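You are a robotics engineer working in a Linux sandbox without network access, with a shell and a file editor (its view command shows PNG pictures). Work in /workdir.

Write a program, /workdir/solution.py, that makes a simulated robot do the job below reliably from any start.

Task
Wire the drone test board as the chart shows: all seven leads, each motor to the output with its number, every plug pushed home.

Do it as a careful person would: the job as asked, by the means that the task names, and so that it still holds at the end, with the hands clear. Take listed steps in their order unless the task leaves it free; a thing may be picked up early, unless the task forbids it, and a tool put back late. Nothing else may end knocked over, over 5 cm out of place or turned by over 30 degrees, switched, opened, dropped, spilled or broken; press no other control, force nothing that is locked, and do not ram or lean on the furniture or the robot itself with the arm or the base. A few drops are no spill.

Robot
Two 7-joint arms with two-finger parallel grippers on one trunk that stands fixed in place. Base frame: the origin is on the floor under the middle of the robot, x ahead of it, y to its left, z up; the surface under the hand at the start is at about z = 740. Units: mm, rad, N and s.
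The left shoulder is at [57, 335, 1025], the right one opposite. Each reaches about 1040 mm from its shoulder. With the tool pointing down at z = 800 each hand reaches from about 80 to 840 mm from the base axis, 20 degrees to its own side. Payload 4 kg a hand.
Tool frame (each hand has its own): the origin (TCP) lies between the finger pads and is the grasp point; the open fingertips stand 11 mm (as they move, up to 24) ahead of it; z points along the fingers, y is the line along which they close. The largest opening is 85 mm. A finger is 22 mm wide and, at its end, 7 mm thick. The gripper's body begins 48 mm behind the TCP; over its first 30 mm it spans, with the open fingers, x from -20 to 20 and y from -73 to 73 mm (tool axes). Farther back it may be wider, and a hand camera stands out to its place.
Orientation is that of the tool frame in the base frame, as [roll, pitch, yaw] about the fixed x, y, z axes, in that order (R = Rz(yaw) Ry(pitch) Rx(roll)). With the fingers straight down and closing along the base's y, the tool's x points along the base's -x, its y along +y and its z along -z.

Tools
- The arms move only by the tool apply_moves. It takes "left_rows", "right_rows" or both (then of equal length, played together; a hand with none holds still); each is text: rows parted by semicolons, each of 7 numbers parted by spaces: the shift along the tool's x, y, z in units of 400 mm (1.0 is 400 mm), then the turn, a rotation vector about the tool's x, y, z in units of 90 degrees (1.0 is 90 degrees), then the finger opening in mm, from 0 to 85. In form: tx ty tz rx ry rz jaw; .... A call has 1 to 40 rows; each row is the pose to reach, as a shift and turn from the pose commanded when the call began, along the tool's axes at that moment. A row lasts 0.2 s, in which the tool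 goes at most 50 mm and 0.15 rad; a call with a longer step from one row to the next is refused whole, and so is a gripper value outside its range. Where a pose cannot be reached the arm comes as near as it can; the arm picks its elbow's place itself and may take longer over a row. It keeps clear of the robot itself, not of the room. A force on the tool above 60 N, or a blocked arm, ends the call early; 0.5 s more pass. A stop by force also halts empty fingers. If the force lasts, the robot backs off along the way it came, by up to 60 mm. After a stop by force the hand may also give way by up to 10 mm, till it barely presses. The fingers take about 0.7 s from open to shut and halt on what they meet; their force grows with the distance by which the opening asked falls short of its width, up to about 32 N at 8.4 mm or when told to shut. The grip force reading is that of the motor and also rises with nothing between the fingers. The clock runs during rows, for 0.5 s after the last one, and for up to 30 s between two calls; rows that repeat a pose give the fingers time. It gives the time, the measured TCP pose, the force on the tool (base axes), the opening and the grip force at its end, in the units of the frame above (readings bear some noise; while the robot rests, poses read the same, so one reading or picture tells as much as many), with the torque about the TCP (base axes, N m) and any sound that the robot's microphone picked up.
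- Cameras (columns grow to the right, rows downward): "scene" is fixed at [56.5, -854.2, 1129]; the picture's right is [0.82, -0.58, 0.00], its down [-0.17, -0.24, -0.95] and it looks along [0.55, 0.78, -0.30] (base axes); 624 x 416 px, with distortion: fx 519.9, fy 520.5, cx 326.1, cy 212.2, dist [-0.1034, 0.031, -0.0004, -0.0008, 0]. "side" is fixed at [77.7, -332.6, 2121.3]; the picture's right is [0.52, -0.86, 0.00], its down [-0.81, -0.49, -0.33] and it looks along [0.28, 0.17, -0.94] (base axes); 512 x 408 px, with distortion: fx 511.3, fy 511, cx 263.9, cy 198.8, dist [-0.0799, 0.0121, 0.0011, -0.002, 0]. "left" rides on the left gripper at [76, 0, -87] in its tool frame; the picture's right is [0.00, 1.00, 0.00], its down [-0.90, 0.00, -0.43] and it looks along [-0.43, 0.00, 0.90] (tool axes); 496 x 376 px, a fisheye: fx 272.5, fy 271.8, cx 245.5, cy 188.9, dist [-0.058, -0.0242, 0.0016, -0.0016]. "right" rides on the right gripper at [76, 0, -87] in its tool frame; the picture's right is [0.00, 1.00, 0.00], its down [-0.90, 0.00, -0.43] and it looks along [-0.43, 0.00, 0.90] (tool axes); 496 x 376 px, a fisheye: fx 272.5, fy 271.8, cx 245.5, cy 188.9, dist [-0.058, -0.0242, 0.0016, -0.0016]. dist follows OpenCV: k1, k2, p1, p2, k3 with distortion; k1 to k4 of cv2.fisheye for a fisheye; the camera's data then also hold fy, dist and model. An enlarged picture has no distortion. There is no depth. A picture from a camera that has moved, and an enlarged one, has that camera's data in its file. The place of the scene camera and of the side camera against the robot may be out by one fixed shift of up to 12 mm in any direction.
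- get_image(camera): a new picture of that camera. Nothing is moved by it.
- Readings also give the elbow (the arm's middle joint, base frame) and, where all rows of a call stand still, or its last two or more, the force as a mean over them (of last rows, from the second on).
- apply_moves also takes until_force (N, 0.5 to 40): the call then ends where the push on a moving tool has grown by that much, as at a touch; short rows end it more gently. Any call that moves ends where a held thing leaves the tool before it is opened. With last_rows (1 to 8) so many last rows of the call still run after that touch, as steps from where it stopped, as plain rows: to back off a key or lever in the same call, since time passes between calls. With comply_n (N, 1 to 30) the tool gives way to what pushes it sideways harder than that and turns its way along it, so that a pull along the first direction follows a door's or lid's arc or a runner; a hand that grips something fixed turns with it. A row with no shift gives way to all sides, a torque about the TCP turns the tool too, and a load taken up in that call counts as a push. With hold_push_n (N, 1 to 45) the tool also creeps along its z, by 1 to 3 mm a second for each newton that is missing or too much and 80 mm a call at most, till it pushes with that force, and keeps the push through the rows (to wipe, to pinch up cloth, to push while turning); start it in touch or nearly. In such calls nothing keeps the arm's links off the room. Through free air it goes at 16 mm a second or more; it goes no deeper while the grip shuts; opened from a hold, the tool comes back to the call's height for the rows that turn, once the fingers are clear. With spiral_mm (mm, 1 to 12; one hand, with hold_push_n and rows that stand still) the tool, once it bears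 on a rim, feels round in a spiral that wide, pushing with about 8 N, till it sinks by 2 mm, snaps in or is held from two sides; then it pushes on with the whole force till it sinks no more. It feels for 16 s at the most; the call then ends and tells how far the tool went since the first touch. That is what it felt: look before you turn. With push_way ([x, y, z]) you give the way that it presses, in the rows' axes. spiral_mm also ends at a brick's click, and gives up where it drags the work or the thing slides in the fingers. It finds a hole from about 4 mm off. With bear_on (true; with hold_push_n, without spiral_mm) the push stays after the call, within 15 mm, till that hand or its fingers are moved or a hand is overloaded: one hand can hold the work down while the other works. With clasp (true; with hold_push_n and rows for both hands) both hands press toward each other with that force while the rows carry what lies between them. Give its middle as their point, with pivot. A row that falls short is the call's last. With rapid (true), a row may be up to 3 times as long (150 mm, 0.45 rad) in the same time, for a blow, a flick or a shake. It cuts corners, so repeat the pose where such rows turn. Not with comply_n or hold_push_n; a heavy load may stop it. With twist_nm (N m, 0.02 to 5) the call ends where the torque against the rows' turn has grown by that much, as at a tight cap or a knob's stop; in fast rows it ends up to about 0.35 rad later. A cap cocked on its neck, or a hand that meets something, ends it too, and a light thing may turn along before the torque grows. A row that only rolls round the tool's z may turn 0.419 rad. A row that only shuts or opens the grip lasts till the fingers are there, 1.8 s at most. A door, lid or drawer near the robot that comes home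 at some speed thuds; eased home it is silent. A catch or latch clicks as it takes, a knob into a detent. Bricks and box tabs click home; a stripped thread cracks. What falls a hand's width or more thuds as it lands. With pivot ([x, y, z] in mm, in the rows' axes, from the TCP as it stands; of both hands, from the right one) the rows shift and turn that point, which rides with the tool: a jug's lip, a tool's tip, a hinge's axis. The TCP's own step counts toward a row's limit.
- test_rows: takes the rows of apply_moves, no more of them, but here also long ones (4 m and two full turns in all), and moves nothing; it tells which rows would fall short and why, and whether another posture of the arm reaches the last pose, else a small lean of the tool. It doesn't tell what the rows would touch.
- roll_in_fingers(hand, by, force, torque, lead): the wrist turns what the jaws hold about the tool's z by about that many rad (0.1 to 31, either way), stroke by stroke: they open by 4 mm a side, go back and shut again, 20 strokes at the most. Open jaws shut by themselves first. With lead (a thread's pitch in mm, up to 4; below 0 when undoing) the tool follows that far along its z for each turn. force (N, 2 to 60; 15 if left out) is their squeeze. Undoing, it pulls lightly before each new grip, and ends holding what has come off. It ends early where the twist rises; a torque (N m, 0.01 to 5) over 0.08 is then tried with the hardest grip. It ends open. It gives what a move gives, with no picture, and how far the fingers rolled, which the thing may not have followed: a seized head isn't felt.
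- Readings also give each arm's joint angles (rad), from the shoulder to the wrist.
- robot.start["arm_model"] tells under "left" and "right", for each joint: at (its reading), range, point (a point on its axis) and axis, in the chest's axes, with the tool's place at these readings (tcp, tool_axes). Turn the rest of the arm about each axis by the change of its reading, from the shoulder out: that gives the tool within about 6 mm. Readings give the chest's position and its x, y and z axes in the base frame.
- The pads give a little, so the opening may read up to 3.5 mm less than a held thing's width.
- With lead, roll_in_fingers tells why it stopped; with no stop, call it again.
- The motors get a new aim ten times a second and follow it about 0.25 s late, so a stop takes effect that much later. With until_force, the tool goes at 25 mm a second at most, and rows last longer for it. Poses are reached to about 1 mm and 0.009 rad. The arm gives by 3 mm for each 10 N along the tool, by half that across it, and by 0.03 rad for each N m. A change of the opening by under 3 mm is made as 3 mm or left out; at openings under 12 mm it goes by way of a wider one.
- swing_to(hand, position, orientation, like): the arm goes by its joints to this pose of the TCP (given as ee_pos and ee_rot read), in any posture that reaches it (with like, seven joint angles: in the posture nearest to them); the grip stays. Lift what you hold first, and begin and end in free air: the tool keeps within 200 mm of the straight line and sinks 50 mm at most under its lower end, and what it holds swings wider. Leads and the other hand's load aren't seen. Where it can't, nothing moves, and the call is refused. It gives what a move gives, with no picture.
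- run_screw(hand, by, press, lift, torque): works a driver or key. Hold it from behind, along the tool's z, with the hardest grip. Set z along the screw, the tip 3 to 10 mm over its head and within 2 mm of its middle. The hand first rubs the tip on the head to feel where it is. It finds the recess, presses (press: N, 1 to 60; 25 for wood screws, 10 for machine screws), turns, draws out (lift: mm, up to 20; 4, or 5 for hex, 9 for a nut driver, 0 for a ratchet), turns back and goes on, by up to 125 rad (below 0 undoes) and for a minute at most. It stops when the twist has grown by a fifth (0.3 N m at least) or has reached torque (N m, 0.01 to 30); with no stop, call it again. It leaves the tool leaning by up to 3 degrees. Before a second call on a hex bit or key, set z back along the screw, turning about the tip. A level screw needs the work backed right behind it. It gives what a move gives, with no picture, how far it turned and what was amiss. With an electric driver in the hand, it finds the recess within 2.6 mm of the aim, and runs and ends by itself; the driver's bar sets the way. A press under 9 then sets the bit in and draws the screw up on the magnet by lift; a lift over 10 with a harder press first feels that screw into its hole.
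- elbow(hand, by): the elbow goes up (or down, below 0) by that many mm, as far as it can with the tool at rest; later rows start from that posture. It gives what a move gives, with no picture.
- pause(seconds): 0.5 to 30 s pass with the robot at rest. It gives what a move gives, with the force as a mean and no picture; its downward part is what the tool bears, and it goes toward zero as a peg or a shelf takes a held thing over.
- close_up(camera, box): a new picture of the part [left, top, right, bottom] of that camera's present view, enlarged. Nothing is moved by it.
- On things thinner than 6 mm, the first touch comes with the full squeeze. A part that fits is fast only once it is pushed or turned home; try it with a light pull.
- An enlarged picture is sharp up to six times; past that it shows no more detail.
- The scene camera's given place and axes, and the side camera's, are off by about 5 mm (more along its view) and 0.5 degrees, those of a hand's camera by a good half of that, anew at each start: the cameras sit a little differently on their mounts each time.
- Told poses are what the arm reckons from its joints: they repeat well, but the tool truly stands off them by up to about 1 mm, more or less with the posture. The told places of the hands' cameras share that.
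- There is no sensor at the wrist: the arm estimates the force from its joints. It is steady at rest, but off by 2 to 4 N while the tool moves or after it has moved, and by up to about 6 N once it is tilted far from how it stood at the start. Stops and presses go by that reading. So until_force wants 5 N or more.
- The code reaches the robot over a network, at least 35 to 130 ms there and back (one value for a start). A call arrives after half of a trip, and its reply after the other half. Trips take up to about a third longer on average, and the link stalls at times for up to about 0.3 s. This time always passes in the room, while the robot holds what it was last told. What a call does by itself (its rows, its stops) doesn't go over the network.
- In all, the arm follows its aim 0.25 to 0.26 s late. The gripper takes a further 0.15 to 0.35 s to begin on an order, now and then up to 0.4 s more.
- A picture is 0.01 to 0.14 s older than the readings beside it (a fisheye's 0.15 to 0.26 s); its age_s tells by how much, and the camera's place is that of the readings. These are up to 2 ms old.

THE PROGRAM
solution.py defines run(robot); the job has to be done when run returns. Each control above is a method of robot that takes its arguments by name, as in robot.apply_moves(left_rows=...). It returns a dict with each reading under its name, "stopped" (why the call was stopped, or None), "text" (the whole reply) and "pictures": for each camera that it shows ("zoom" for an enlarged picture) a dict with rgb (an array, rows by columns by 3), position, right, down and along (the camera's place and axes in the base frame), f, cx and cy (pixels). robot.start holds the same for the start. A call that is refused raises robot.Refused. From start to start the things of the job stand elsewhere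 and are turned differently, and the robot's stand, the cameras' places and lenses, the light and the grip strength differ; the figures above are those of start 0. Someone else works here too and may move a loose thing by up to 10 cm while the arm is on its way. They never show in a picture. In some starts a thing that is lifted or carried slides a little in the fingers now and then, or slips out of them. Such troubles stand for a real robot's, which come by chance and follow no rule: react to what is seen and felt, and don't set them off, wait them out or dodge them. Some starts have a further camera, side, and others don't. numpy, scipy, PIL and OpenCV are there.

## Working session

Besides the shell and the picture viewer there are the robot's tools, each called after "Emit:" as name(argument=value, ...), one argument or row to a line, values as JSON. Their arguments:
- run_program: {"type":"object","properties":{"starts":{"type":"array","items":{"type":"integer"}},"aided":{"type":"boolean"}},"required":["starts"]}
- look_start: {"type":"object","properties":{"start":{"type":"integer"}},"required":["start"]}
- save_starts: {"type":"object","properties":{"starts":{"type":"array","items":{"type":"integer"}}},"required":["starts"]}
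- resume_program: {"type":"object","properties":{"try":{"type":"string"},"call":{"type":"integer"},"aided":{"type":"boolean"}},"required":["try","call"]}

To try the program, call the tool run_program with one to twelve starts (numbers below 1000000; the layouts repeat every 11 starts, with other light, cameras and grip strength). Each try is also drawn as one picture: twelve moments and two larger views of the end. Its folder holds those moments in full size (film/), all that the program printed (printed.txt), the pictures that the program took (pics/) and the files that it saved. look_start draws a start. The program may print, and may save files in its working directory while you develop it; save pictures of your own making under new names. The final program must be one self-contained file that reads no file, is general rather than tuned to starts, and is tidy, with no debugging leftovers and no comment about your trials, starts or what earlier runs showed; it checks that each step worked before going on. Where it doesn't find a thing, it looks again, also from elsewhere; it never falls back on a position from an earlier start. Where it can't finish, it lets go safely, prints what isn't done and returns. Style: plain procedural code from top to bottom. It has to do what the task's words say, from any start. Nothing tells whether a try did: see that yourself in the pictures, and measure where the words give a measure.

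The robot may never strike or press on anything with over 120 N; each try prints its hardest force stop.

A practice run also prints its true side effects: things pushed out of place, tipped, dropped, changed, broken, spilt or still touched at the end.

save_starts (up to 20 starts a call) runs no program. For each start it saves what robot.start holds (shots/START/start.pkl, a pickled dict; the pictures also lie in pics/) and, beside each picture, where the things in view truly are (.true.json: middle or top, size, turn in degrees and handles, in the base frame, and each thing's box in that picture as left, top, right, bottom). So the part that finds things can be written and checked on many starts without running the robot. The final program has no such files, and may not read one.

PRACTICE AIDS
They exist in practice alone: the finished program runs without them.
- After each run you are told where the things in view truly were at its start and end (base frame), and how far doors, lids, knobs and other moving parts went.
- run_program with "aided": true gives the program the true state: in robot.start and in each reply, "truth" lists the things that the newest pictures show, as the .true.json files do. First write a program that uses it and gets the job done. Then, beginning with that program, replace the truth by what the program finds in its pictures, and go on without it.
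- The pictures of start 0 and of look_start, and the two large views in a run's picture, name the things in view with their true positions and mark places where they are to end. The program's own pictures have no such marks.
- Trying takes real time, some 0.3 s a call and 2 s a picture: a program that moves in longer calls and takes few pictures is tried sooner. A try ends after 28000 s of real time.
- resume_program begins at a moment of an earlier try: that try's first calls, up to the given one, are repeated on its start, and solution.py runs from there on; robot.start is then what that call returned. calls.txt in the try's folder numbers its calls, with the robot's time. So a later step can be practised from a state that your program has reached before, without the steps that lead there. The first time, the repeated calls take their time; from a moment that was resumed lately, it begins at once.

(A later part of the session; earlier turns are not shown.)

```bash
cd /workdir; cat src/d_robot.py
```

```text
# ---------------------------------------------------------------- the robot

HANDS = ("left", "right")
SIDE = {"left": 1, "right": -1}
OTHER = {"left": "right", "right": "left"}
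ELBOW_OUT = [-0.72, 1.0, -1.75, 1.8, -2.1, -1.6, -1.05]
WRIST_TO_TCP = 309.5
ARM_REACH = 715.0


class Trouble(Exception):
    """A step did not work out."""


def read(rig, reading):
    """Keeps the newest reading, and the sounds that came with it."""
    rig.reading = reading
    rig.sounds += " ".join(line for line in reading["text"].splitlines() if line.startswith("heard"))


def tool(rig, hand):
    return frame(rig.reading[hand + "_ee_pos"], Rotation.from_euler("xyz", rig.reading[hand + "_ee_rot"]).as_matrix())


def force(rig, hand):
    return np.array(rig.reading[hand + "_force"])


def opening(rig, hand):
    return rig.reading[hand + "_gripper_width"]


def joints(rig, hand):
    return rig.reading[hand + "_joint angles"]


def shoulder(hand):
    return np.array([60.0, SIDE[hand] * 335, 1025])


def rest_pose(hand):
    return frame([505, SIDE[hand] * 310, 965], DOWN)


def within_reach(hand, pose):
    """The pose, drawn in toward the shoulder if the arm would have to stretch out fully for it."""
    arm = carry(pose, [0, 0, -WRIST_TO_TCP]) - shoulder(hand)
    excess = np.linalg.norm(arm[:2]) - np.sqrt(max(ARM_REACH ** 2 - arm[2] ** 2, 0))
    return shifted(pose, -max(excess, 0) * unit(arm * [1, 1, 0]))


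def between(a, b, share):
    spin = Rotation.from_rotvec(share * rotvec(a[:3, :3].T @ b[:3, :3])).as_matrix()
    return frame(a[:3, 3] + share * (b[:3, 3] - a[:3, 3]), a[:3, :3] @ spin)


def play(rig, starts, paths, **options):
    """One call that takes each hand through its poses, counted from its pose in `starts`."""
    rows = {}
    for hand, poses in paths.items():
        steps = [inverse(starts[hand]) @ pose for pose in poses]
        rows[hand + "_rows"] = "; ".join(" ".join(
            f"{v:.6f}" for v in (*step[:3, 3] / 400, *rotvec(step[:3, :3]) / (np.pi / 2), rig.jaw[hand])) for step in steps)
    try:
        read(rig, rig.robot.apply_moves(**rows, **options))
    except rig.robot.Refused as refusal:
        raise Trouble(f"a move was refused: {refusal}")


def move(rig, goals, step=45.0, settle=1, ease=3, **options):
    """Takes hands together through their lists of poses, speeding up and slowing down over `ease` rows."""
    ways = {hand: [tool(rig, hand), *poses] for hand, poses in goals.items()}
    legs = np.max([[max(mm / step, degrees / 8, 1e-3) for mm, degrees in map(apart, way, way[1:])]
                   for way in ways.values()], axis=0)
    marks = np.r_[0, np.cumsum(legs)]
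    speeds = np.convolve(np.ones(int(np.ceil(marks[-1]))), np.ones(ease))
    places = np.interp(np.cumsum(speeds) / speeds.sum() * marks[-1], marks, np.arange(len(marks)))
    places = np.r_[places, [len(legs)] * settle]
    starts = np.minimum(places.astype(int), len(legs) - 1)
    poses = {hand: [way[0]] + [between(way[i], way[i + 1], place - i) for i, place in zip(starts, places)]
             for hand, way in ways.items()}
    first = 0
    while first < len(places):
        last = first + 1
        while last < min(len(places), first + 40) and all(apart(p[first], p[last + 1])[1] < 165 for p in poses.values()):
            last += 1
        play(rig, {hand: p[first] for hand, p in poses.items()},
             {hand: p[first + 1:last + 1] for hand, p in poses.items()}, **options)
        first = last
        if rig.reading["stopped"]:
            if options:
                return
            raise Trouble(rig.reading["stopped"])
    for hand, way in ways.items():
        mm, degrees = apart(tool(rig, hand), way[-1])
        if not options and (mm > 8 or degrees > 5):
            raise Trouble(f"the {hand} hand ended {mm:.0f} mm and {degrees:.0f} degrees short of its goal")


def set_jaw(rig, hand, width):
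    rig.jaw[hand] = width
    play(rig, {hand: np.eye(4)}, {hand: [np.eye(4)]})
    return opening(rig, hand)


def wait(rig, seconds):
    read(rig, rig.robot.pause(seconds=seconds))


def elbow_circle(rig, hand):
    """The elbow's place on its circle round the line from shoulder to wrist, upward and outward, and the circle's slope."""
    along = unit(carry(tool(rig, hand), [0, 0, -WRIST_TO_TCP]) - shoulder(hand))
    up = unit(Z - along * along[2])
    return (rig.reading[hand + "_elbow"] - shoulder(hand)) @ np.c_[up, SIDE[hand] * np.cross(up, along)], up[2]


def set_elbow(rig, hand, degrees=85.0):
    """Swings the elbow out to this angle from the upright, which keeps the wrist bent in all poses of the job."""
    elbow, slope = elbow_circle(rig, hand)
    if abs(heading(elbow) - degrees) > 12:
        rise = slope * (np.linalg.norm(elbow) * np.cos(np.radians(degrees)) - elbow[0])
        with suppress(rig.robot.Refused):
            read(rig, rig.robot.elbow(hand=hand, by=float(np.clip(rise, -300, 300))))


def in_posture(rig, hand):
    """Whether an arm has its elbow out and its wrist turned over and bent downward."""
    return joints(rig, hand)[4] < -0.8 and joints(rig, hand)[5] < 0 and heading(elbow_circle(rig, hand)[0]) > 25


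def rolled(pose, degrees):
    """Two poses that lead through a roll of up to a full turn about the tool's own axis."""
    return [pose @ frame([0, 0, 0], turn(Z, share * degrees)) for share in (0.5, 1)]


def unwind(rig, hand):
    """Rolls the wrist back toward the middle of its range, from where the shortest turn to any pose is free."""
    angle = np.degrees(joints(rig, hand)[6])
    excess = angle - np.clip(angle, -110, 70)
    if abs(excess) > 5:
        move(rig, {hand: rolled(tool(rig, hand), -SIDE[hand] * excess)}, settle=0)


def look(rig, hand, around=None, size=0.0):
    """A view from a hand's camera: the whole picture, or enlarged `size` mm to all sides of a point."""
    if around is None:
        return as_view(rig.robot.get_image(camera=hand)["pictures"][hand], rig.mount[hand])
    lens = rig.lens[hand]
    camera = tool(rig, hand) @ rig.seat[hand] @ rig.mount[hand]
    half = np.clip(size * lens["focal"][0] / np.linalg.norm(around - camera[:3, 3]), 42, 150)
    centre = np.clip(project(lens, around, camera), half, np.array(lens["rgb"].shape[1::-1]) - 1 - half)
    box = [int(v) for v in (*(centre - half), *(centre + half))]
    return as_view(rig.robot.close_up(camera=hand, box=box)["pictures"]["zoom"], rig.mount[hand])


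def aimed_at(rig, hand, point, axes, distance):
    """The tool pose with these axes whose camera has a point a little above the middle of its picture."""
    seat = rig.seat[hand]
    return frame(point - axes @ carry(seat, distance * unit(np.array([0, -0.15, 1]))), axes)


def take_posture(rig, hand):
    """Brings an empty arm to the posture that reaches all poses of the job."""
    for x, y, z in ((450, 280, 950), (500, 330, 1000), (430, 350, 1040), (540, 300, 960), (470, 400, 980)):
        if in_posture(rig, hand):
            return
        place = [x, SIDE[hand] * y, z]
        try:
            read(rig, rig.robot.swing_to(hand=hand, position=place, orientation=[np.pi, 0, np.pi], like=ELBOW_OUT))
        except rig.robot.Refused:
            with suppress(Trouble):
                move(rig, {hand: [frame(place, DOWN)]})
    if not in_posture(rig, hand):
        raise Trouble(f"the {hand} arm found no way to its working posture")


def withdraw(rig, hand):
    """Opens a hand a little, draws it back from whatever is between its fingers and takes it to its place of rest."""
    rig.grip[hand] = None
    if opening(rig, hand) < 34:
        set_jaw(rig, hand, 35)
    if apart(tool(rig, hand), rest_pose(hand))[0] > 10:
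        back = within_reach(hand, tool(rig, hand) @ frame([0, 0, -60]))
        with suppress(Trouble):
            move(rig, {hand: [back, within_reach(hand, shifted(back, max(990 - back[2, 3], 0) * Z))]}, settle=0)
    take_posture(rig, hand)
    unwind(rig, hand)
    move(rig, {hand: [rest_pose(hand)]}, settle=0)


def measure_board(rig):
    """Finds the board, and from three views of it with each hand how the hands' cameras truly sit."""
    for hand, x, y in (("right", 520, -120), ("left", 520, 100), ("right", 600, -250), ("left", 600, 250)):
        move(rig, {hand: [frame([x, y, 1010], DOWN)]})
        board = search_board(look(rig, hand), rig.table + SOCKET_HEIGHT)
        if board is not None:
            break
        move(rig, {hand: [rest_pose(hand)]})
    else:
        raise Trouble("the board is not to be seen")
    sights = []
    for hand in (hand, OTHER[hand]):
        for axes in (turn(Z, -SIDE[hand] * 70) @ DOWN, turn(Z, SIDE[hand] * 25) @ DOWN, DOWN @ turn(Y, -LEAN)):
            move(rig, {hand: [aimed_at(rig, hand, board[:3, 3], axes, 230)]}, settle=3)
            view = look(rig, hand)
            rough = search_board(view, board[2, 3])
            if rough is not None:
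                seen, share = board_in_view(view, rough, SOCKETS, np.array([8, 8, 8, 1, 1, 3]), (4, 3, 2, 1.2, 1))
                note(rig, "sight", share=share)
                if share > 0.55:
                    sights.append((hand, view["told"], seen))
        move(rig, {hand: [rest_pose(hand)]})
    if len(sights) < 3:
        raise Trouble("the board's sockets are not to be made out")
    rig.board, rig.mount = solve_mounts(sights, board)
    rig.table = rig.board[2, 3] - SOCKET_HEIGHT
    note(rig, "board", board=rig.board, left=rig.mount["left"], right=rig.mount["right"])
```

```bash
cd /workdir; sed -n 1,330p src/e_task.py
```

```text
# ---------------------------------------------------------------- taking a lead up
# A plug is pushed in from the plugging grip: the fingers on its narrow sides, the tool leaning by LEAN
# from its axis so that the cable passes the gripper and the camera sees the pins. A lying plug can't
# be gripped so; a hanging one can. So one hand lifts the lead and the hands take turns at its hanging end.
# A hand's grip is None, "flat" (as taken from the table), "good" (the plugging grip) or "poor" (slid).

LEAN = 32.0
PLUGGING_GRIP = inverse(frame([0, 0, -19], turn(Y, -LEAN)) @ frame([0, 0, -13]))
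FINGER_REACH = 23.0
STRIP_X = 445.0
STANDBY = 140.0


def on_board(rig, point):
    return bool(np.all(abs(carry(inverse(rig.board), point)[:2]) < BOARD_HALF))


def above(rig, hand, place, height):
    """The upright pose over a place at this height above the table, or the nearest that the arm reaches."""
    return within_reach(hand, frame([*place[:2], rig.table + height], DOWN))


def lying_plugs(rig, hand, on_edge):
    """What may be plugs of the wanted kind on the table under a hand's camera, as (merit, place) pairs."""
    view = look(rig, hand)
    poses = [lying(rig.kind, view["pose"][:3, 3] + 80 * X, rig.table, a, on_edge) for a in range(0, 360, 12)]
    found = [(score, middle(plug)) for score, plug in search_plug(view, rig.kind, poses, Z, 300, 0.8, cable=22, count=10)]
    note(rig, "survey", view, found=[(round(s, 2), *np.round(p[:2]).tolist()) for s, p in found if s > 0.15])
    eye = view["pose"][:3, 3]
    return [(score - 0.25 * ramp(place[0], 560, 700) - 0.1 * sum(np.linalg.norm(place - old) < 20 for old in rig.visited), place)
            for score, place in found if score > 0.2 and not any(
                on_board(rig, place + (eye - place) * height / (eye[2] - rig.table)) for height in (0, 30, 60))]


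def finger_room(rig, view, plug, width):
    """How much of the table is free where the fingers go, to the right and to the left of a lying plug."""
    spot = frame([*middle(plug)[:2], rig.table + 3], turn(Z, heading(plug[:3, 2])))
    along, across = np.meshgrid(np.arange(-12, 13.0), np.arange(2, 13.0) + width / 2)
    sides = [project(view, carry(spot, np.dstack([along, side * across, 0 * along]))) for side in (-1, 1)]
    return [np.mean(colour_maps(sample(view["rgb"], pixels), table_tints(view["rgb"]))["table"] > 0.3) for pixels in sides]


def examine_lying(rig, place):
    """Looks at a place from close by with the nearer hand: the plug that lies there and how to grip it, or None."""
    kind, hand = rig.kind, "left" if place[1] > rig.board[1, 3] else "right"
    rig.visited.append(place)
    rig.jaw[hand] = 35
    move(rig, {hand: [above(rig, hand, place, 225)], OTHER[hand]: [rest_pose(OTHER[hand])]}, settle=0)
    move(rig, {hand: [above(rig, hand, place, 105)]}, settle=2)
    view = look(rig, hand, place, 60)
    fits = []
    for on_edge in (False, True):
        poses = [lying(kind, place, rig.table, a, on_edge) for a in range(0, 360, 10)]
        (score, rough), = search_plug(view, kind, poses, Z, 20, 1.6, cable=16, count=1)
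        spread = [4, 1, 4, 5, 10, 5] if on_edge else [1, 4, 4, 10, 5, 5]
        for start in (spun(rough, a) for a in (-6, 0, 6) if score > 0.15):
            plug, share = fit_plug([view], kind, start, start, spread, (3, 2, 1.2, 0.6, 0.4))
            fits.append((share + 0.5 * score - 0.1 * on_edge, on_edge, plug))
    merit, on_edge, plug = max(fits, key=lambda fit: fit[0], default=(0, False, None))
    note(rig, "lying", view, kind, plug, merits=np.array([f[0] for f in fits]), edge=on_edge, band=fits and band_side(view, plug))
    if merit < 0.55 or on_board(rig, middle(plug)):
        return None
    width = PLUGS[kind]["body"][0 if on_edge else 1]
    right, left = finger_room(rig, view, plug, width)
    axes = turn(Z, heading(plug[:3, 2]) - 180) @ DOWN
    grasp = frame([*middle(plug)[:2], rig.table + FINGER_REACH + (2 if min(right, left) > 0.95 else 5.2)], axes)
    if apart(within_reach(hand, grasp), grasp)[0] > 0:
        return None
    return SimpleNamespace(hand=hand, grasp=grasp, width=width, free_side=axes[:, 1] * (1 if right > left else -1),
                           handy=kind != "red" or on_edge or band_side(view, plug) < 0)


def find_lead(rig):
    """A plug of the wanted kind on the table; of a red lead, if possible, the end whose band suits the hand-over."""
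    seen, second_best = [], None
    for hand in HANDS:
        take_posture(rig, hand)
        set_elbow(rig, hand, 78)
    for on_edge in (False, True):
        for x, y in ((505, 310), (440, 140), (600, 340), (450, 470)):
            rig.jaw.update(left=85, right=85)
            move(rig, {hand: [frame([x, SIDE[hand] * y, 965], DOWN)] for hand in HANDS})
            found = [pair for hand in HANDS for pair in lying_plugs(rig, hand, on_edge)]
            for _, place in sorted(found, key=lambda pair: -pair[0]):
                if any(np.linalg.norm(place - other) < 15 for other in seen):
                    continue
                seen.append(place)
                plug = examine_lying(rig, place)
                if plug and plug.handy:
                    return plug
                second_best = place if plug and second_best is None else second_best
                move(rig, {hand: [above(rig, hand, tool(rig, hand)[:3, 3], 225)] for hand in HANDS}, settle=0)
        plug = second_best is not None and examine_lying(rig, second_best)
        if plug:
            return plug
    rig.stuck += 3
    raise Trouble(f"no {rig.kind} lead is to be seen")


def slide_clear(rig, plug):
    """With shut fingertips on top of it, slides a plug away from what keeps a finger from going down beside it."""
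    hand = plug.hand
    move(rig, {hand: [shifted(plug.grasp, 30 * Z)]}, settle=0)
    set_jaw(rig, hand, 0)
    move(rig, {hand: [plug.grasp]}, step=3, until_force=6)
    aside = shifted(tool(rig, hand), 25 * plug.free_side)
    move(rig, {hand: [aside, shifted(aside, 30 * Z)]}, step=8)


def pick_up(rig):
    """Finds a lead on the table and lifts it by one plug."""
    plug = find_lead(rig)
    hand, grasp = plug.hand, plug.grasp
    rig.jaw[hand] = plug.width + 12
    wrist = np.degrees(joints(rig, hand)[6])
    roll = np.degrees(rotvec(tool(rig, hand)[:3, :3].T @ grasp[:3, :3])[2])
    roll = SIDE[hand] * (wrap(wrist + SIDE[hand] * roll) - wrist)
    halfway = rolled(frame([*grasp[:2, 3], tool(rig, hand)[2, 3] - 20], tool(rig, hand)[:3, :3]), roll)[0]
    move(rig, {hand: [within_reach(hand, halfway), shifted(grasp, 40 * Z), shifted(grasp, 16 * Z)]})
    move(rig, {hand: [grasp]}, step=8, until_force=8)
    if rig.reading["stopped"] and tool(rig, hand)[2, 3] > rig.table + FINGER_REACH + 7.5:
        slide_clear(rig, plug)
        raise Trouble("the fingers had no room beside the plug")
    if not 8 < set_jaw(rig, hand, 0) < PLUGS[rig.kind]["body"][1] + 5:
        raise Trouble("the fingers missed the plug")
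    rig.grip[hand] = "flat"
    along_cable = -grasp[:3, 0] * [1, 1, 0]
    move(rig, {hand: [within_reach(hand, shifted(grasp, rise * Z + run * along_cable))
                      for rise, run in ((40, 0), (170, 60), (325, 70))]}, step=35, settle=0)
    bring_round(rig, hand)


def bring_round(rig, hand):
    """Carries a lifted lead round the board's corner, turning its hanging end toward the other hand."""
    corner = [STRIP_X + 5, SIDE[hand] * 390, rig.table + 350]
    if abs(wrap(heading(-tool(rig, hand)[:3, 0]))) > 45:
        move(rig, {hand: [frame(corner, tool(rig, hand)[:3, :3])]}, settle=0)
        unwind(rig, hand)
    move(rig, {hand: [frame(corner, facing(hand))]}, settle=0)


# ---------------------------------------------------------------- handing it over

def facing(hand):
    """The axes of a hanging plug that this hand can take from its own side."""
    return turn(Z, -SIDE[hand] * 90) @ DOWN


def hanging_place(rig, hand):
    """Where this hand takes the plug that hangs from the other."""
    return np.array([STRIP_X, SIDE[hand] * 30, rig.table + (90 if rig.grip[OTHER[hand]] == "flat" else 170)])


def upturned(hand, tilt, bearing, roll):
    """A plugging grip whose plug points upward but for a tilt toward a bearing, counted from the plug that hangs from it."""
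    way = turn(Z, -SIDE[hand] * bearing) @ X
    axes = turn(np.cross(Z, way), tilt) @ turn(Z, SIDE[hand] * roll)
    return grasp_pose(plug_at(0.9 * tilt * way + (288 - tilt ** 2 / 150) * Z, axes))


def passage(rig, hand):
    """The pose through which a hand turns its plug up or down without straightening its wrist."""
    return shifted(upturned(hand, 85, 15, 100), [STRIP_X, -SIDE[hand] * 30, rig.table + 90])


def showing_pose(rig, hand, twist=0.0):
    """Where a hand holds its plug so that the lead's other plug hangs in front of the board, twisted so far."""
    place = frame(hanging_place(rig, OTHER[hand]), turn(Z, -SIDE[hand] * twist))
    return place @ (frame([0, SIDE[hand] * 100, 255], facing(hand)) if rig.grip[hand] == "flat" else upturned(hand, 25, 28, 90))


def points_down(rig, hand):
    return tool(rig, hand)[2, 2] < -0.4


def grasp_pose(plug, back=0.0):
    return plug @ inverse(PLUGGING_GRIP) @ frame([0, 0, -back])


def approach(rig, hand, pose):
    """Turns an empty hand round the hanging plug to a pose, in stages, with its elbow set anew before each."""
    start = tool(rig, hand)
    stages = int(apart(start, pose)[1] // 32) + 1
    for stage in range(1, stages + 1):
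        if joints(rig, hand)[5] > 0:
            raise Trouble(f"the {hand} wrist has turned over")
        set_elbow(rig, hand, 88)
        move(rig, {hand: [between(start, pose, stage / stages)]}, settle=2 * (stage == stages))


def hanging_spots(rig, view, expected):
    """What may be the hanging plug in a view, as (score, pose) pairs; it is looked for at several distances."""
    way = unit(view["pose"][:3, 3] - middle(expected))
    return [found for nearer in (-20, 20, 60, 100) for found in search_plug(
        view, rig.kind, leaning(shifted(expected, nearer * way), (0, 25, 50), (0, 60, 120)), Z, 105 - nearer / 3, 1.0, 8, 3)]


def watch_hanging(rig, hand, expected):
    """Waits till the hanging plug has stopped swinging; gives a view of it and the spots where it may be."""
    seconds = 6.0
    for _ in range(6):
        wait(rig, seconds)
        views = []
        for _ in range(3):
            views.append(look(rig, hand, middle(expected), 100))
            time.sleep(0.2)
        spots = hanging_spots(rig, views[0], expected)
        score, rough = max(spots, key=lambda spot: spot[0])
        places = [middle(search_plug(view, rig.kind, [rough], Z, 40, 1.4, cable=8)[0][1]) for view in views]
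        swing = np.linalg.norm(np.ptp(places, axis=0))
        note(rig, "hanging", views[0], rig.kind, rough, swing=swing, score=score)
        if swing < 2.5:
            return views[2], spots
        seconds = float(np.clip(3 * np.log(swing / 1.5), 2, 8))
    raise Trouble("the hanging plug does not come to rest")


def locate_hanging(rig, hand, expected):
    """The pose of the hanging plug from views from two sides, and these views."""
    first, spots = watch_hanging(rig, hand, expected)
    approach(rig, hand, grasp_pose(spun(expected, SIDE[hand] * 28), STANDBY))
    second = look(rig, hand, middle(expected), 100)
    matches = []
    for score, plug in hanging_spots(rig, second, expected):
        for first_score, first_plug in spots:
            place, miss = crossing([first, second], [middle(first_plug), middle(plug)])
            doubt = (miss / 5) ** 2 + sum(np.sum((place - middle(p)) ** 2) for p in (first_plug, plug)) / 70 ** 2
            if place[2] > rig.table + 60 and np.linalg.norm(place - middle(expected)) < 130:
                matches.append((score * first_score * np.exp(-doubt), place))
    merit, place = max(matches, key=lambda match: match[0], default=(0, None))
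    note(rig, "wide", second, merit=merit, place=place)
    if merit < 0.005:
        raise Trouble("the hanging plug is not to be seen")
    upright, views = plug_at(place, expected[:3, :3]), [first, look(rig, hand, place, 45)]
    plug, share = plug_in_views(views, rig.kind, upright, (0,))
    if share < 0.75:
        plug, share = plug_in_views(views, rig.kind, upright, (0, 16, 32, 48, 64, 80))
    band = sum(band_side(view, plug) for view in views)
    note(rig, "second", views[1], rig.kind, plug, share=share, band=band)
    if share < 0.5:
        raise Trouble("the hanging plug's pose is not to be made out")
    backwards = band < 0 if rig.kind == "red" else abs(wrap(turned_away(hand, plug) + 5)) > 90
    return plug @ frame([0, 0, 0], turn(Z, 180 * backwards)), views


def turned_away(hand, plug):
    """By how many degrees a hanging plug is turned from facing a hand toward facing the robot."""
    return SIDE[hand] * wrap(heading(plug[:3, 1]) - heading(facing(hand)[:, 1]))


def plug_in_hand(rig, hand, view):
    """Measures anew how a hand holds its plug, which may have slid between the pads."""
    at = view["told"] @ inverse(rig.seat[hand])
    rough = search_held(view, rig.kind, at @ rig.held[hand])
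    plug, share = fit_plug([view], rig.kind, rough, rough, [0.15, 0.7, 1, 0.5, 0.15, 0.3], (1, 0.7, 0.5, 0.4), held=True)
    note(rig, "held", view, rig.kind, plug, share=share, moved=inverse(at @ rig.held[hand]) @ plug, grip=inverse(at @ PLUGGING_GRIP) @ plug)
    rig.held[hand] = inverse(at) @ plug
    slide = (inverse(PLUGGING_GRIP) @ rig.held[hand])[2, 3]
    rig.grip[hand] = "good" if share > 0.25 and -3.5 < slide < 8 else "poor"


def check_held(rig, hand):
    plug_in_hand(rig, hand, look(rig, hand, middle(tool(rig, hand) @ rig.held[hand]), 30))


def straighten(rig, hand, plug):
    """Takes hold of a plug that hangs askew from a bend in its cable, bends the taut cable the other way and lets go."""
    upright = turn(Z, -SIDE[hand] * 10) @ facing(hand)
    x, y, z = upright.T @ plug[:3, 2]
    ahead, aside = kink = np.degrees([np.arctan2(-x, z), np.arcsin(y)])
    over_ahead, over_aside = unit(kink) * min(0.9 * np.linalg.norm(kink), 25)
    lean = np.clip(48 + 0.6 * ahead, 28, 65)
    grasp = frame(middle(plug), upright @ turn(X, -np.clip(0.6 * aside, -25, 25)) @ turn(Y, -lean)) @ frame([0, 0, -13])
    root = frame(13 * Z - 21 * turn(Y, lean - ahead) @ Z)
    slant = max(lean - ahead - over_ahead, 18)
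    axes = upright @ turn(X, 0.5 * over_aside) @ turn(Y, -np.clip(slant, 25, 60))
    way = axes @ turn(Y, slant) @ turn(X, -over_aside) @ Z
    bent = frame(middle(plug) + 251 * Z + 225 * way, axes) @ inverse(root)
    straight = frame(middle(plug) + 21 * Z, upright @ turn(Y, -min(lean - ahead, 60))) @ inverse(root)
    rig.jaw[hand] = 60
    approach(rig, hand, grasp @ frame([0, 0, -70]))
    set_elbow(rig, hand)
    move(rig, {hand: [grasp]}, step=25)
    if set_jaw(rig, hand, 0) < 2:
        raise Trouble("the fingers missed the hanging plug")
    move(rig, {hand: [bent]}, step=20)
    move(rig, {hand: [shifted(bent, 30 * way)]}, step=2.5, until_force=5)
    move(rig, {hand: [bent, straight]}, step=20)
    set_jaw(rig, hand, 85)
    move(rig, {hand: [straight @ frame([0, 0, -100])]}, settle=0)
    set_elbow(rig, hand)


def take_hanging(rig, hand):
    """This hand takes the plug that hangs from the other hand, in the plugging grip."""
    holder, twist = OTHER[hand], 0.0
    expected = spun(plug_at(hanging_place(rig, hand), facing(hand)), SIDE[hand] * (-14, -30, 8)[rig.stuck % 3])
    rig.jaw[hand] = 85
    for _ in range(6):
        move(rig, {holder: [showing_pose(rig, holder, twist)], hand: [grasp_pose(expected, STANDBY)]}, step=35, ease=5)
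        plug, views = locate_hanging(rig, hand, expected)
        away = turned_away(hand, plug)
        ahead, aside = np.degrees(np.arcsin(-plug[2, :2]))
        note(rig, "pose", away=away, ahead=ahead, aside=aside)
        if not -35 < away < 50 and plug[2, 2] < -0.8:
            wanted = twist + np.clip(away, -10, 25) - away
            twist = np.clip(wanted, -45, 70)
            if abs(wanted - twist) > 22:
                rig.stuck += 3
                raise Trouble("the hanging plug faces the wrong way")
        elif -11 < ahead < 22 and abs(aside) < 22:
            break
        else:
            straighten(rig, hand, plug)
    else:
        raise Trouble("the hanging plug does not come to hang straight")
    rig.jaw[hand] = 60
    approach(rig, hand, grasp_pose(plug, 55))
    views.append(look(rig, hand, middle(plug), 34))
    plug, share = fit_plug(views, rig.kind, plug, plug, [2, 2, 2, 2, 2, 6])
    note(rig, "closer", views[2], rig.kind, plug, share=share)
    if share < 0.42:
        raise Trouble("the hanging plug's pose is not to be made out")
    move(rig, {hand: [grasp_pose(plug, 25), grasp_pose(plug)]}, step=20)
    grip = inverse(tool(rig, hand)) @ plug
    if abs(set_jaw(rig, hand, 0) - PLUGS[rig.kind]["body"][1]) > 1.2:
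        raise Trouble("the fingers missed the hanging plug")
    rig.held[hand] = plug_at(middle(grip) * [1, 0, 1], turn(Y, np.degrees(np.arctan2(grip[0, 2], grip[2, 2]))))
    check_held(rig, hand)
```

```bash
cd /workdir; sed -n 330,640p src/e_task.py
```

```text
    check_held(rig, hand)
    turn_down(rig, holder)


def turn_down(rig, hand):
    """If this hand holds its plug upward, turns it down again, while the other hand follows with the other plug."""
    if not points_down(rig, hand):
        other = OTHER[hand]
        goal = side_by_side(rig, other)[0]
        move(rig, {hand: [shifted(showing_pose(rig, hand), -20 * Z)], other: [shifted(between(tool(rig, other), goal, 0.5), 20 * Z)]},
             settle=0)
        set_elbow(rig, hand, 82)
        move(rig, {hand: [passage(rig, hand), side_by_side(rig, hand)[0]], other: [goal, goal]}, settle=0)


def let_hang(rig, hand):
    """This hand lets its plug go, slanting down, while the other hand takes over holding the lead up."""
    holder = OTHER[hand]
    set_elbow(rig, holder, 97)
    midway = passage(rig, holder)
    lowering = [frame([STRIP_X + 5, SIDE[hand] * y, rig.table + z], facing(hand) @ turn(Y, -lean))
                for y, z, lean in ((170, 225, 0), (150, 185, 25), (95, 205, 45))]
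    move(rig, {holder: [shifted(between(tool(rig, holder), midway, 0.5), 20 * X), midway, showing_pose(rig, holder)],
               hand: lowering})
    set_jaw(rig, hand, 60)
    rig.grip[hand] = None
    move(rig, {hand: [lowering[-1] @ frame([0, 0, -70])]}, settle=0)


def put_down(rig, hand):
    """Lays the lead that hangs from this hand out beside the board, trailing it away from the table's edge."""
    if not points_down(rig, hand):
        move(rig, {hand: [showing_pose(rig, hand), passage(rig, hand), in_front(rig, hand)]}, step=30, settle=0)
    lane = frame([450, rig.board[1, 3] + SIDE[hand] * 370, rig.table], turn(Z, SIDE[hand] * 10))
    path = [within_reach(hand, lane @ frame([run, 0, height], turn(Z, 180) @ DOWN))
            for run, height in ((100, 340), (110, 280), (190, 230), (250, 140), (270, 45))]
    corner = frame([STRIP_X + 40, SIDE[hand] * 300, rig.table + 345], facing(hand))
    move(rig, {hand: [corner, between(corner, path[0], 0.5), path[0]]}, step=25, ease=5)
    wait(rig, 8)
    with suppress(Trouble):
        move(rig, {hand: path[1:]}, step=20)
    withdraw(rig, hand)


# ---------------------------------------------------------------- plugging in

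def over(rig, hand, socket, height):
    """The tool's pose that holds its plug straight over a socket, the tip that high above it."""
    return shifted(socket, (PLUGS[rig.kind]["nose"] + height) * Z) @ inverse(rig.held[hand])


def side_by_side(rig, hand):
    """The poses through which a hand goes from the hand-over till it stands beside the other, plug down."""
    return [grasp_pose(frame([x, SIDE[hand] * 88, rig.table + z], turn(Z, -SIDE[hand] * degrees) @ DOWN))
            for x, z, degrees in ((460, 170, 90), (475, 200, 45), (510, 210, 0))]


def press(rig, hand, socket):
    """Pushes the held plug straight into a socket, step by step, and eases off; tells whether it snapped home."""
    def tip():
        return carry(tool(rig, hand) @ rig.held[hand], [0, 0, PLUGS[rig.kind]["nose"]])

    def go(goal):
        play(rig, {hand: aim}, {hand: [between(aim, goal, 0.5), goal]})
        return tool(rig, hand) if rig.reading["stopped"] else goal

    move(rig, {hand: [over(rig, hand, socket, 1.5)]}, step=5)
    aim, idle, felt = tool(rig, hand), force(rig, hand), False
    note(rig, "above", tip=tip() - socket[:3, 3])
    shift = (socket[:3, 3] - tip()) * [0.5, 0.5, 1] - 8 * Z
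    snaps = rig.sounds.count("snap")
    for _ in range(18):
        tilt = rotvec(socket[:3, :3] @ (tool(rig, hand) @ rig.held[hand])[:3, :3].T)
        lever = carry(aim @ rig.held[hand], [0, 0, PLUGS[rig.kind]["nose"]])
        aim = go(frame(lever + shift, Rotation.from_rotvec(0.6 * np.clip(tilt, -0.03, 0.03)).as_matrix()) @ frame(-lever) @ aim)
        push = force(rig, hand) - idle
        note(rig, "push", tip=tip() - socket[:3, 3], force=push, tilt=np.degrees(tilt))
        if rig.sounds.count("snap") > snaps or push[2] > 38 or rig.reading["stopped"]:
            break
        if push[2] > 9 and tip()[2] > socket[2, 3] - 3.2 and not felt:
            play(rig, {hand: aim}, {hand: [aim] * 3}, hold_push_n=12, spiral_mm=4,
                 push_way=[float(v) for v in aim[:3, :3].T @ -Z])
            aim, felt, push = tool(rig, hand), True, force(rig, hand) - idle
            note(rig, "spiral", tip=tip() - socket[:3, 3], force=push)
        shift = 0.2 * push * [1, 1, 0] - 4.5 * Z
    go(tool(rig, hand))
    note(rig, "eased", tip=tip() - socket[:3, 3], force=force(rig, hand) - idle, grip=rig.reading[hand + "_finger_force"])
    return rig.sounds.count("snap") > snaps


def push_in(rig, hand, name):
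    """Pushes the plug that this hand holds over a socket home, lets it go and draws back."""
    set_elbow(rig, hand, 80)
    for lean in (0, 4, -4):
        socket = socket_pose(rig.board, name)
        move(rig, {hand: [over(rig, hand, socket, 12)]}, step=25, settle=2)
        view = look(rig, hand, socket[:3, 3] + 25 * Z, 40)
        plug_in_hand(rig, hand, view)
        if rig.grip[hand] != "good":
            raise Trouble("the plug has slid in the fingers")
        seen, share = board_in_view(view, rig.board, [name], np.array([0.6, 1, 0.7, 0.1, 0.1, 0.3]), (1.5, 1, 0.6, 0.4))
        note(rig, "socket", view, name, seen, share=share, off=socket_pose(seen, name)[:3, 3] - socket[:3, 3])
        if share > 0.6:
            socket = socket_pose(seen, name)
        if press(rig, hand, socket @ frame([0, 0, 0], turn(Y, lean))):
            break
    else:
        move(rig, {hand: [over(rig, hand, socket_pose(rig.board, name), 12)]}, step=10)
        rig.grip[hand] = "poor"
        raise Trouble(f"the plug did not snap into {name}")
    rig.seated.add(name)
    rig.grip[hand] = None
    set_jaw(rig, hand, PLUGS[rig.kind]["body"][1] + 14)
    at = tool(rig, hand)
    move(rig, {hand: [at @ frame([0, 0, -45]), shifted(at @ frame([0, 0, -130]), 50 * Z)]}, settle=0)
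    move(rig, {hand: [rest_pose(hand)]}, settle=0)
    note(rig, "seated " + name)


def plug_first(rig, pair):
    """Both hands carry the lead to the board; one waits at the side while the other plugs its end in."""
    move(rig, {hand: side_by_side(rig, hand) for hand in HANDS})
    for hand in HANDS:
        check_held(rig, hand)
        if rig.grip[hand] != "good":
            raise Trouble("a plug has slid in the fingers")
    inner, outer = sorted(pair, key=lambda name: (abs(SOCKETS[name][2]), -SOCKETS[name][1]))
    waiter = "left" if SOCKETS[outer][2] >= 0 else "right"
    hand = OTHER[waiter]
    socket = socket_pose(rig.board, inner)
    aside = shifted(socket, [-25, SIDE[waiter] * 170, 0])
    move(rig, {hand: [over(rig, hand, socket, 150), over(rig, hand, socket, 45)],
               waiter: [over(rig, waiter, aside, 150), over(rig, waiter, aside, 60)]}, settle=0)
    push_in(rig, hand, inner)


def plug_second(rig, hand, name):
    move(rig, {hand: [over(rig, hand, socket_pose(rig.board, name), 45)]}, settle=0)
    push_in(rig, hand, name)


def unplug(rig, name):
    """Pulls a seated plug out in the plugging grip, so that the lead's other end can be taken up again."""
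    hand = "left" if SOCKETS[name][2] >= 0 else "right"
    socket = socket_pose(rig.board, name)
    rig.held[hand] = PLUGGING_GRIP
    rig.jaw[hand] = PLUGS[rig.kind]["body"][1] + 14
    move(rig, {hand: [shifted(grasp_pose(socket, 130), 50 * Z)]}, settle=0)
    set_elbow(rig, hand, 80)
    move(rig, {hand: [grasp_pose(socket, 45), grasp_pose(socket, 15)]}, step=25)
    move(rig, {hand: [grasp_pose(socket)]}, step=8, until_force=12)
    rig.held[hand] = inverse(tool(rig, hand)) @ socket
    if abs(set_jaw(rig, hand, 0) - PLUGS[rig.kind]["body"][1]) > 1.5:
        if opening(rig, hand) < 2:
            rig.seated.discard(name)
        raise Trouble(f"the fingers missed the plug in {name}")
    rig.grip[hand] = "good"
    rig.seated.discard(name)
    move(rig, {hand: [over(rig, hand, socket, 40)]}, step=5)
    check_held(rig, hand)
    raise_lead(rig, hand)


def in_front(rig, hand):
    """Where a plugging grip holds a lead up in front of the board, plug down."""
    return grasp_pose(frame([STRIP_X + 20, SIDE[hand] * 40, rig.table + 330], facing(hand)))


def raise_lead(rig, hand):
    """Lifts the lead that hangs from a plugging grip clear of the board, brings it to the front and turns the plug up."""
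    at = tool(rig, hand)
    if points_down(rig, hand):
        set_elbow(rig, hand, 90)
        move(rig, {hand: [within_reach(hand, shifted(at, (rig.table + 400 - at[2, 3]) * Z)), in_front(rig, hand)]}, step=25, settle=0)
        set_elbow(rig, hand, 95)
    move(rig, {hand: [passage(rig, hand)] * int(at[2, 2] < 0.4) + [showing_pose(rig, hand)]}, step=25, settle=0)


# ---------------------------------------------------------------- the job

def holders(rig):
    """The hands that still hold something; a grip whose opening has changed counts as poor."""
    for hand in HANDS:
        if rig.grip[hand] and opening(rig, hand) < 2:
            rig.grip[hand] = None
        elif rig.grip[hand] == "good" and abs(opening(rig, hand) - PLUGS[rig.kind]["body"][1]) > 1.5:
            rig.grip[hand] = "poor"
    return [hand for hand in HANDS if rig.grip[hand]]


def regroup(rig, pair):
    """After a mishap, brings the hands to where the next step can begin; if stuck, puts the lead down."""
    wait(rig, 1)
    holding = holders(rig)
    for hand in HANDS:
        if hand not in holding:
            withdraw(rig, hand)
    if len(holding) == 2:
        for hand in HANDS:
            turn_down(rig, hand)
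        if tool(rig, holding[0])[0, 3] > 490 and tool(rig, holding[1])[0, 3] > 490:
            move(rig, {hand: [shifted(tool(rig, hand), (rig.table + 230 - tool(rig, hand)[2, 3]) * Z),
                              *side_by_side(rig, hand)[::-1]] for hand in HANDS}, step=30)
        if rig.stuck >= 3:
            let_hang(rig, min(holding, key=lambda hand: rig.grip[hand] == "good"))
            regroup(rig, pair)
    elif holding and rig.seated & set(pair):
        hand, = holding
        move(rig, {hand: [shifted(tool(rig, hand), 30 * Z)]}, step=10)
        if rig.stuck >= 2 or rig.grip[hand] != "good":
            withdraw(rig, hand)
    elif holding:
        hand, = holding
        at = tool(rig, hand)
        if apart(at, showing_pose(rig, hand))[0] > 150 and rig.grip[hand] == "flat":
            move(rig, {hand: [within_reach(hand, shifted(at, (rig.table + 350 - at[2, 3]) * Z))]}, step=25, settle=0)
            bring_round(rig, hand)
        elif rig.grip[hand] != "flat":
            raise_lead(rig, hand)
        if rig.stuck >= 3:
            put_down(rig, hand)
            rig.stuck = 0


def next_step(rig, pair):
    """Does what comes next for a lead, by what the hands hold and what is plugged in."""
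    holding = holders(rig)
    free = [name for name in pair if name not in rig.seated]
    unfit = [hand for hand in holding if rig.grip[hand] != "good"]
    if len(free) == 1 and unfit:
        raise Trouble("the plug has slid in the fingers")
    if len(free) == 1 and holding:
        plug_second(rig, holding[0], free[0])
    elif len(free) == 1:
        unplug(rig, next(name for name in pair if name in rig.seated))
    elif not holding:
        pick_up(rig)
    elif len(holding) == 1:
        take_hanging(rig, OTHER[holding[0]])
    elif unfit:
        let_hang(rig, min(unfit, key=lambda hand: rig.grip[hand] != "flat"))
    else:
        plug_first(rig, pair)


def wire_lead(rig, pair):
    """Works at one connection till both plugs are home, or till too much has gone wrong."""
    rig.kind, rig.stuck, rig.visited = SOCKETS[pair[0]][0], 0, []
    mishaps, troubled = 0, False
    while mishaps < 14 and rig.stuck < 8 and not rig.seated >= set(pair):
        state = None
        try:
            if troubled:
                regroup(rig, pair)
            troubled, state = False, (holders(rig), len(rig.seated))
            next_step(rig, pair)
            rig.stuck = 0
        except Trouble as trouble:
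            print(f"{pair[0]} to {pair[1]}: {str(trouble).split(';')[0]}")
            note(rig, "TROUBLE " + str(trouble), grip=rig.grip, stuck=rig.stuck)
            mishaps, troubled = mishaps + 1, True
            rig.stuck = rig.stuck + 1 if state in (None, (holders(rig), len(rig.seated))) else 0
    if troubled:
        let_go(rig, pair)


def let_go(rig, pair):
    """Puts down whatever the hands hold and takes them clear."""
    rig.stuck = 3
    for _ in range(2):
        try:
            return regroup(rig, pair)
        except Trouble as trouble:
            print(f"while letting go: {trouble}")
    for hand in HANDS:
        rig.grip[hand] = None
        set_jaw(rig, hand, 60)


def start_up(robot):
    rig = SimpleNamespace(robot=robot, reading=robot.start, sounds="", seated=set(), board=None, table=740.0,
                          jaw=dict.fromkeys(HANDS, 85), grip=dict.fromkeys(HANDS), held=dict.fromkeys(HANDS),
                          mount=dict.fromkeys(HANDS, np.eye(4)), lens={}, seat={})
    for hand in HANDS:
        rig.lens[hand] = look(rig, hand)
        rig.seat[hand] = inverse(tool(rig, hand)) @ rig.lens[hand]["told"]
    return rig


def run(robot):
    rig = start_up(robot)
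    for _ in range(3):
        try:
            for hand in HANDS:
                take_posture(rig, hand)
            measure_board(rig)
            break
        except Trouble as trouble:
            print(trouble)
    for pair in CHART * 2 if rig.board is not None else []:
        wire_lead(rig, pair)
    missing = [f"{a} to {b}" for a, b in CHART if not rig.seated >= {a, b}]
    print("Not done: " + ", ".join(missing) if missing else "All seven leads are plugged in.")
```

```bash
cd /workdir; ls dev runs; cat dev/L.sh; cat dev/c5.py; cat dev/two.py dev/fault.py dev/fault2.py; cat dev/r5.py
```

```text
dev:
L.sh
base.py
base2.py
boardcal.py
bundle.pkl
bundle.py
bundle2.py
c2.py
c3.py
c4.py
c5.py
col.py
ctl.py
dims.py
dims2.py
exp7.py
fault.py
fault2.py
flips.py
k10.py
k11.py
k2.py
k3.py
k4.py
k5.py
k6.py
k7.py
k8.py
k9.py
kin.py
like.py
mont.py
notes.py
pushes.py
r4.py
r5.py
raw.py
sheet.py
src_016
src_018
src_020
survey.py
t1.py
t10.py
t11.py
t2.py
t3.py
t4.py
t5.py
t6.py
t7.py
t8.py
t9.py
tl.py
tri.py
two.py
x1.py
x2.py
x3.py

runs:
002_start0
003_start0
004_start0
005_start0
006_start0
007_start0
008_start0
009_start0
010_start0
011_start0
012_start1
012_start2
012_start3
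012_start4
013_start0
013_start1
013_start2
013_start3
014_start0
014_start1
014_start2
014_start3
015_start0
015_start1
015_start2
015_start3
016_start0
016_start1
016_start2
016_start3
016_start4
016_start5
017_start0
018_start0
018_start1
018_start2
018_start3
018_start4
018_start5
019_start4
020_start10
020_start6
020_start7
020_start8
020_start9
021_start6
021_start9
022_start6
022_start9
023_start10
023_start4
023_start5
023_start6
023_start7
023_start8
024_start10
025_start10
026_start10
#!/bin/sh
# L.sh run_start from to
grep -v -E "hardest press|stops so far" /workdir/runs/$(echo $1 | sed 's/_/_start/')/log.txt | awk -v a=$2 -v b=$3 '{ if (match($0, /(^  c|c=)[0-9]+/)) { s=substr($0,RSTART,RLENGTH); gsub(/[^0-9]/,"",s); c=s+0 } if (c>=a && c<=b) print }' | sed -E 's/ F=\[[^]]*\]//g; s/ +/ /g; s/\[ /[/g; s/ apply / /; s/\{.hand.: //' | cut -c1-${4:-200}
exec(open('/workdir/dev/c3.py').read().split("if __name__=='__main__':\n  ps")[0])
def torsion(A,B):
    # Hermite curve from A's rear to B's rear, parallel transport of A's x axis
    pa,pb=carry(A,[0,0,-35]),carry(B,[0,0,-35]); ta,tb=-A[:3,2],B[:3,2]
    t=np.linspace(0,1,80)[:,None]
    for k in np.arange(100,900,10):
        P=(2*t**3-3*t**2+1)*pa+(t**3-2*t**2+t)*k*ta+(-2*t**3+3*t**2)*pb+(t**3-t**2)*k*tb
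        if np.linalg.norm(np.diff(P,axis=0),axis=1).sum()>246: break
    T=np.vstack([ta,unit(np.diff(P,axis=0)),tb]); d=A[:3,0]
    for u,v in zip(T,T[1:]):
        c=np.cross(u,v); d=Rotation.from_rotvec(unit(c)*np.arctan2(np.linalg.norm(c),u@v)).apply(d)
    return np.degrees(np.arctan2(d@B[:3,1],d@B[:3,0]))
def track(WA,WB):
    out=[]
    for i in range(len(WA)-1):
        for s in np.linspace(0,1,15): out.append(torsion(between(WA[i],WA[i+1],s)@PLUGGING_GRIP,between(WB[i],WB[i+1],s)@PLUGGING_GRIP))
    o=np.degrees(np.unwrap(np.radians(out))); return np.round(o[14::15]-o[0])
def sbs(hand,across): return [grasp_pose(frame([x,SIDE[hand]*88,740+z],turn(Z,-SIDE[hand]*(90 if across else d))@DOWN)) for x,z,d in ((460,170,90),(475,200,45),(510,210,0))]
for ha,ta,tw,away in ((0,0,0,0),(1,0,70,-20),(0,1,70,-20),(1,0,-45,45),(0,1,-45,45)):
    top=showing_pose(rig,'right',tw); take=grasp_pose(plug_at([440,30,910],turn(Z,away)@facing('left'))); g=sbs('left',ta)
    print('holder across',ha,'taker across',ta,'twist',tw,track([top,showing_pose(rig,'right'),passage(rig,'right'),*sbs('right',ha)],[take,between(take,g[0],.5),g[0],*g]))
rig.kind='white'; rig.held={'left':PLUGGING_GRIP,'right':PLUGGING_GRIP}
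for h,y,w in (('right',-178,-266),('left',78,166)):
    S=sbs(h,1); sock=frame([607,y,776],facing(h)); wait_=frame([560,w,776],facing(h))
    q=solve(h,S[0],92); q=rep(h+' across',q,[S[1],S[2],over(rig,h,wait_,150),over(rig,h,wait_,60),over(rig,h,sock,45),over(rig,h,sock,-9)])
    for s in (60,80,95): print(s,solve(h,over(rig,h,sock,-9),s), 'elbow z',ez(solve(h,over(rig,h,sock,-9),s)))

CHART = CHART[NUM[0]:NUM[1]] if False else [CHART[i] for i in (0, 2, 5)]

# ======== fault injection (practice only)
import inspect, random
PLAN = {}
def fault(kw):
    st = inspect.stack(0); names = [f.function for f in st]
    if "move" not in names or "wire_lead" not in names or any(n in names for n in ("press", "push_in", "regroup", "straighten", "unplug")): return None
    loc = st[names.index("wire_lead")].frame.f_locals; rig, pair = loc["rig"], loc["pair"]
    if "rng" not in PLAN: PLAN["rng"] = random.Random(int(rig.lens["left"]["rgb"].sum()) + SEED)
    rng = PLAN["rng"]
    if pair not in PLAN: PLAN[pair] = rng.choice(PHASES)
    hands = [h for h in HANDS if rig.grip[h] and h + "_rows" in kw and max(abs(float(v)) for v in kw[h + "_rows"].split(";")[-1].split()[:3]) > 0.1]
    if not hands: return None
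    PLAN[pair] -= 1
    if PLAN[pair] != -1: return None
    h = rng.choice(hands); n = len(kw[h + "_rows"].split(";"))
    log("FAULT in", names[names.index("move") + 1], rig.kind, rig.grip)
    return h, rng.randrange(max(n - 3, 1))
FAULT = [fault]; SEED = 0; PHASES = list(range(10))

# ======== fault injection (practice only): one slip per lead while both hands hold it
import inspect, random
PLAN = {}
def fault(kw):
    st = inspect.stack(0); names = [f.function for f in st]
    if "move" not in names or "plug_first" not in names or "push_in" in names: return None
    loc = st[names.index("wire_lead")].frame.f_locals; rig, pair = loc["rig"], loc["pair"]
    if "rng" not in PLAN: PLAN["rng"] = random.Random(int(rig.lens["left"]["rgb"].sum()) + SEED)
    rng = PLAN["rng"]
    if pair not in PLAN: PLAN[pair] = rng.choice(PHASES)
    PLAN[pair] -= 1
    if PLAN[pair] != -1: return None
    h = rng.choice(HANDS); n = len(kw[h + "_rows"].split(";"))
    log("FAULT in", names[names.index("move") + 1], rig.kind, rig.grip)
    return h, rng.randrange(n // 2, max(n - 2, n // 2 + 1))
FAULT = [fault]; SEED = 0; PHASES = [0, 1, 1]

def run(robot):
    rig = start_up(robot)
    rig.jaw["right"] = 31
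    def snap(n):
        p = look(rig, "left", np.array([590, -190, 850.]), 110)["rgb"]; cv2.imwrite("l%d.png" % n, p[..., ::-1].astype(np.uint8))
    move(rig, {"left": [aimed_at(rig, "left", np.array([590, -160, 850.]), facing("left") @ turn(Y, -45), 330)]})
    at = tool(rig, "right")
    back = at @ frame([0, 0, -28])
    move(rig, {"right": [back]}, step=5, until_force=8)
    snap(0)
    out = shifted(back, [0, -45, 0])
    move(rig, {"right": [out]}, step=5, until_force=8)
    snap(1)
    lean = frame(back[:3, 3] + [0, -85, -10], turn(X, -40) @ back[:3, :3])
    move(rig, {"right": [lean]}, step=5, until_force=8)
    snap(2)
    move(rig, {"right": [shifted(lean, [-10, -50, 15])]}, step=5, until_force=8)
    snap(3)
    move(rig, {"right": [shifted(lean, [-20, -80, 100])]}, step=5, until_force=8)
    snap(4)
```

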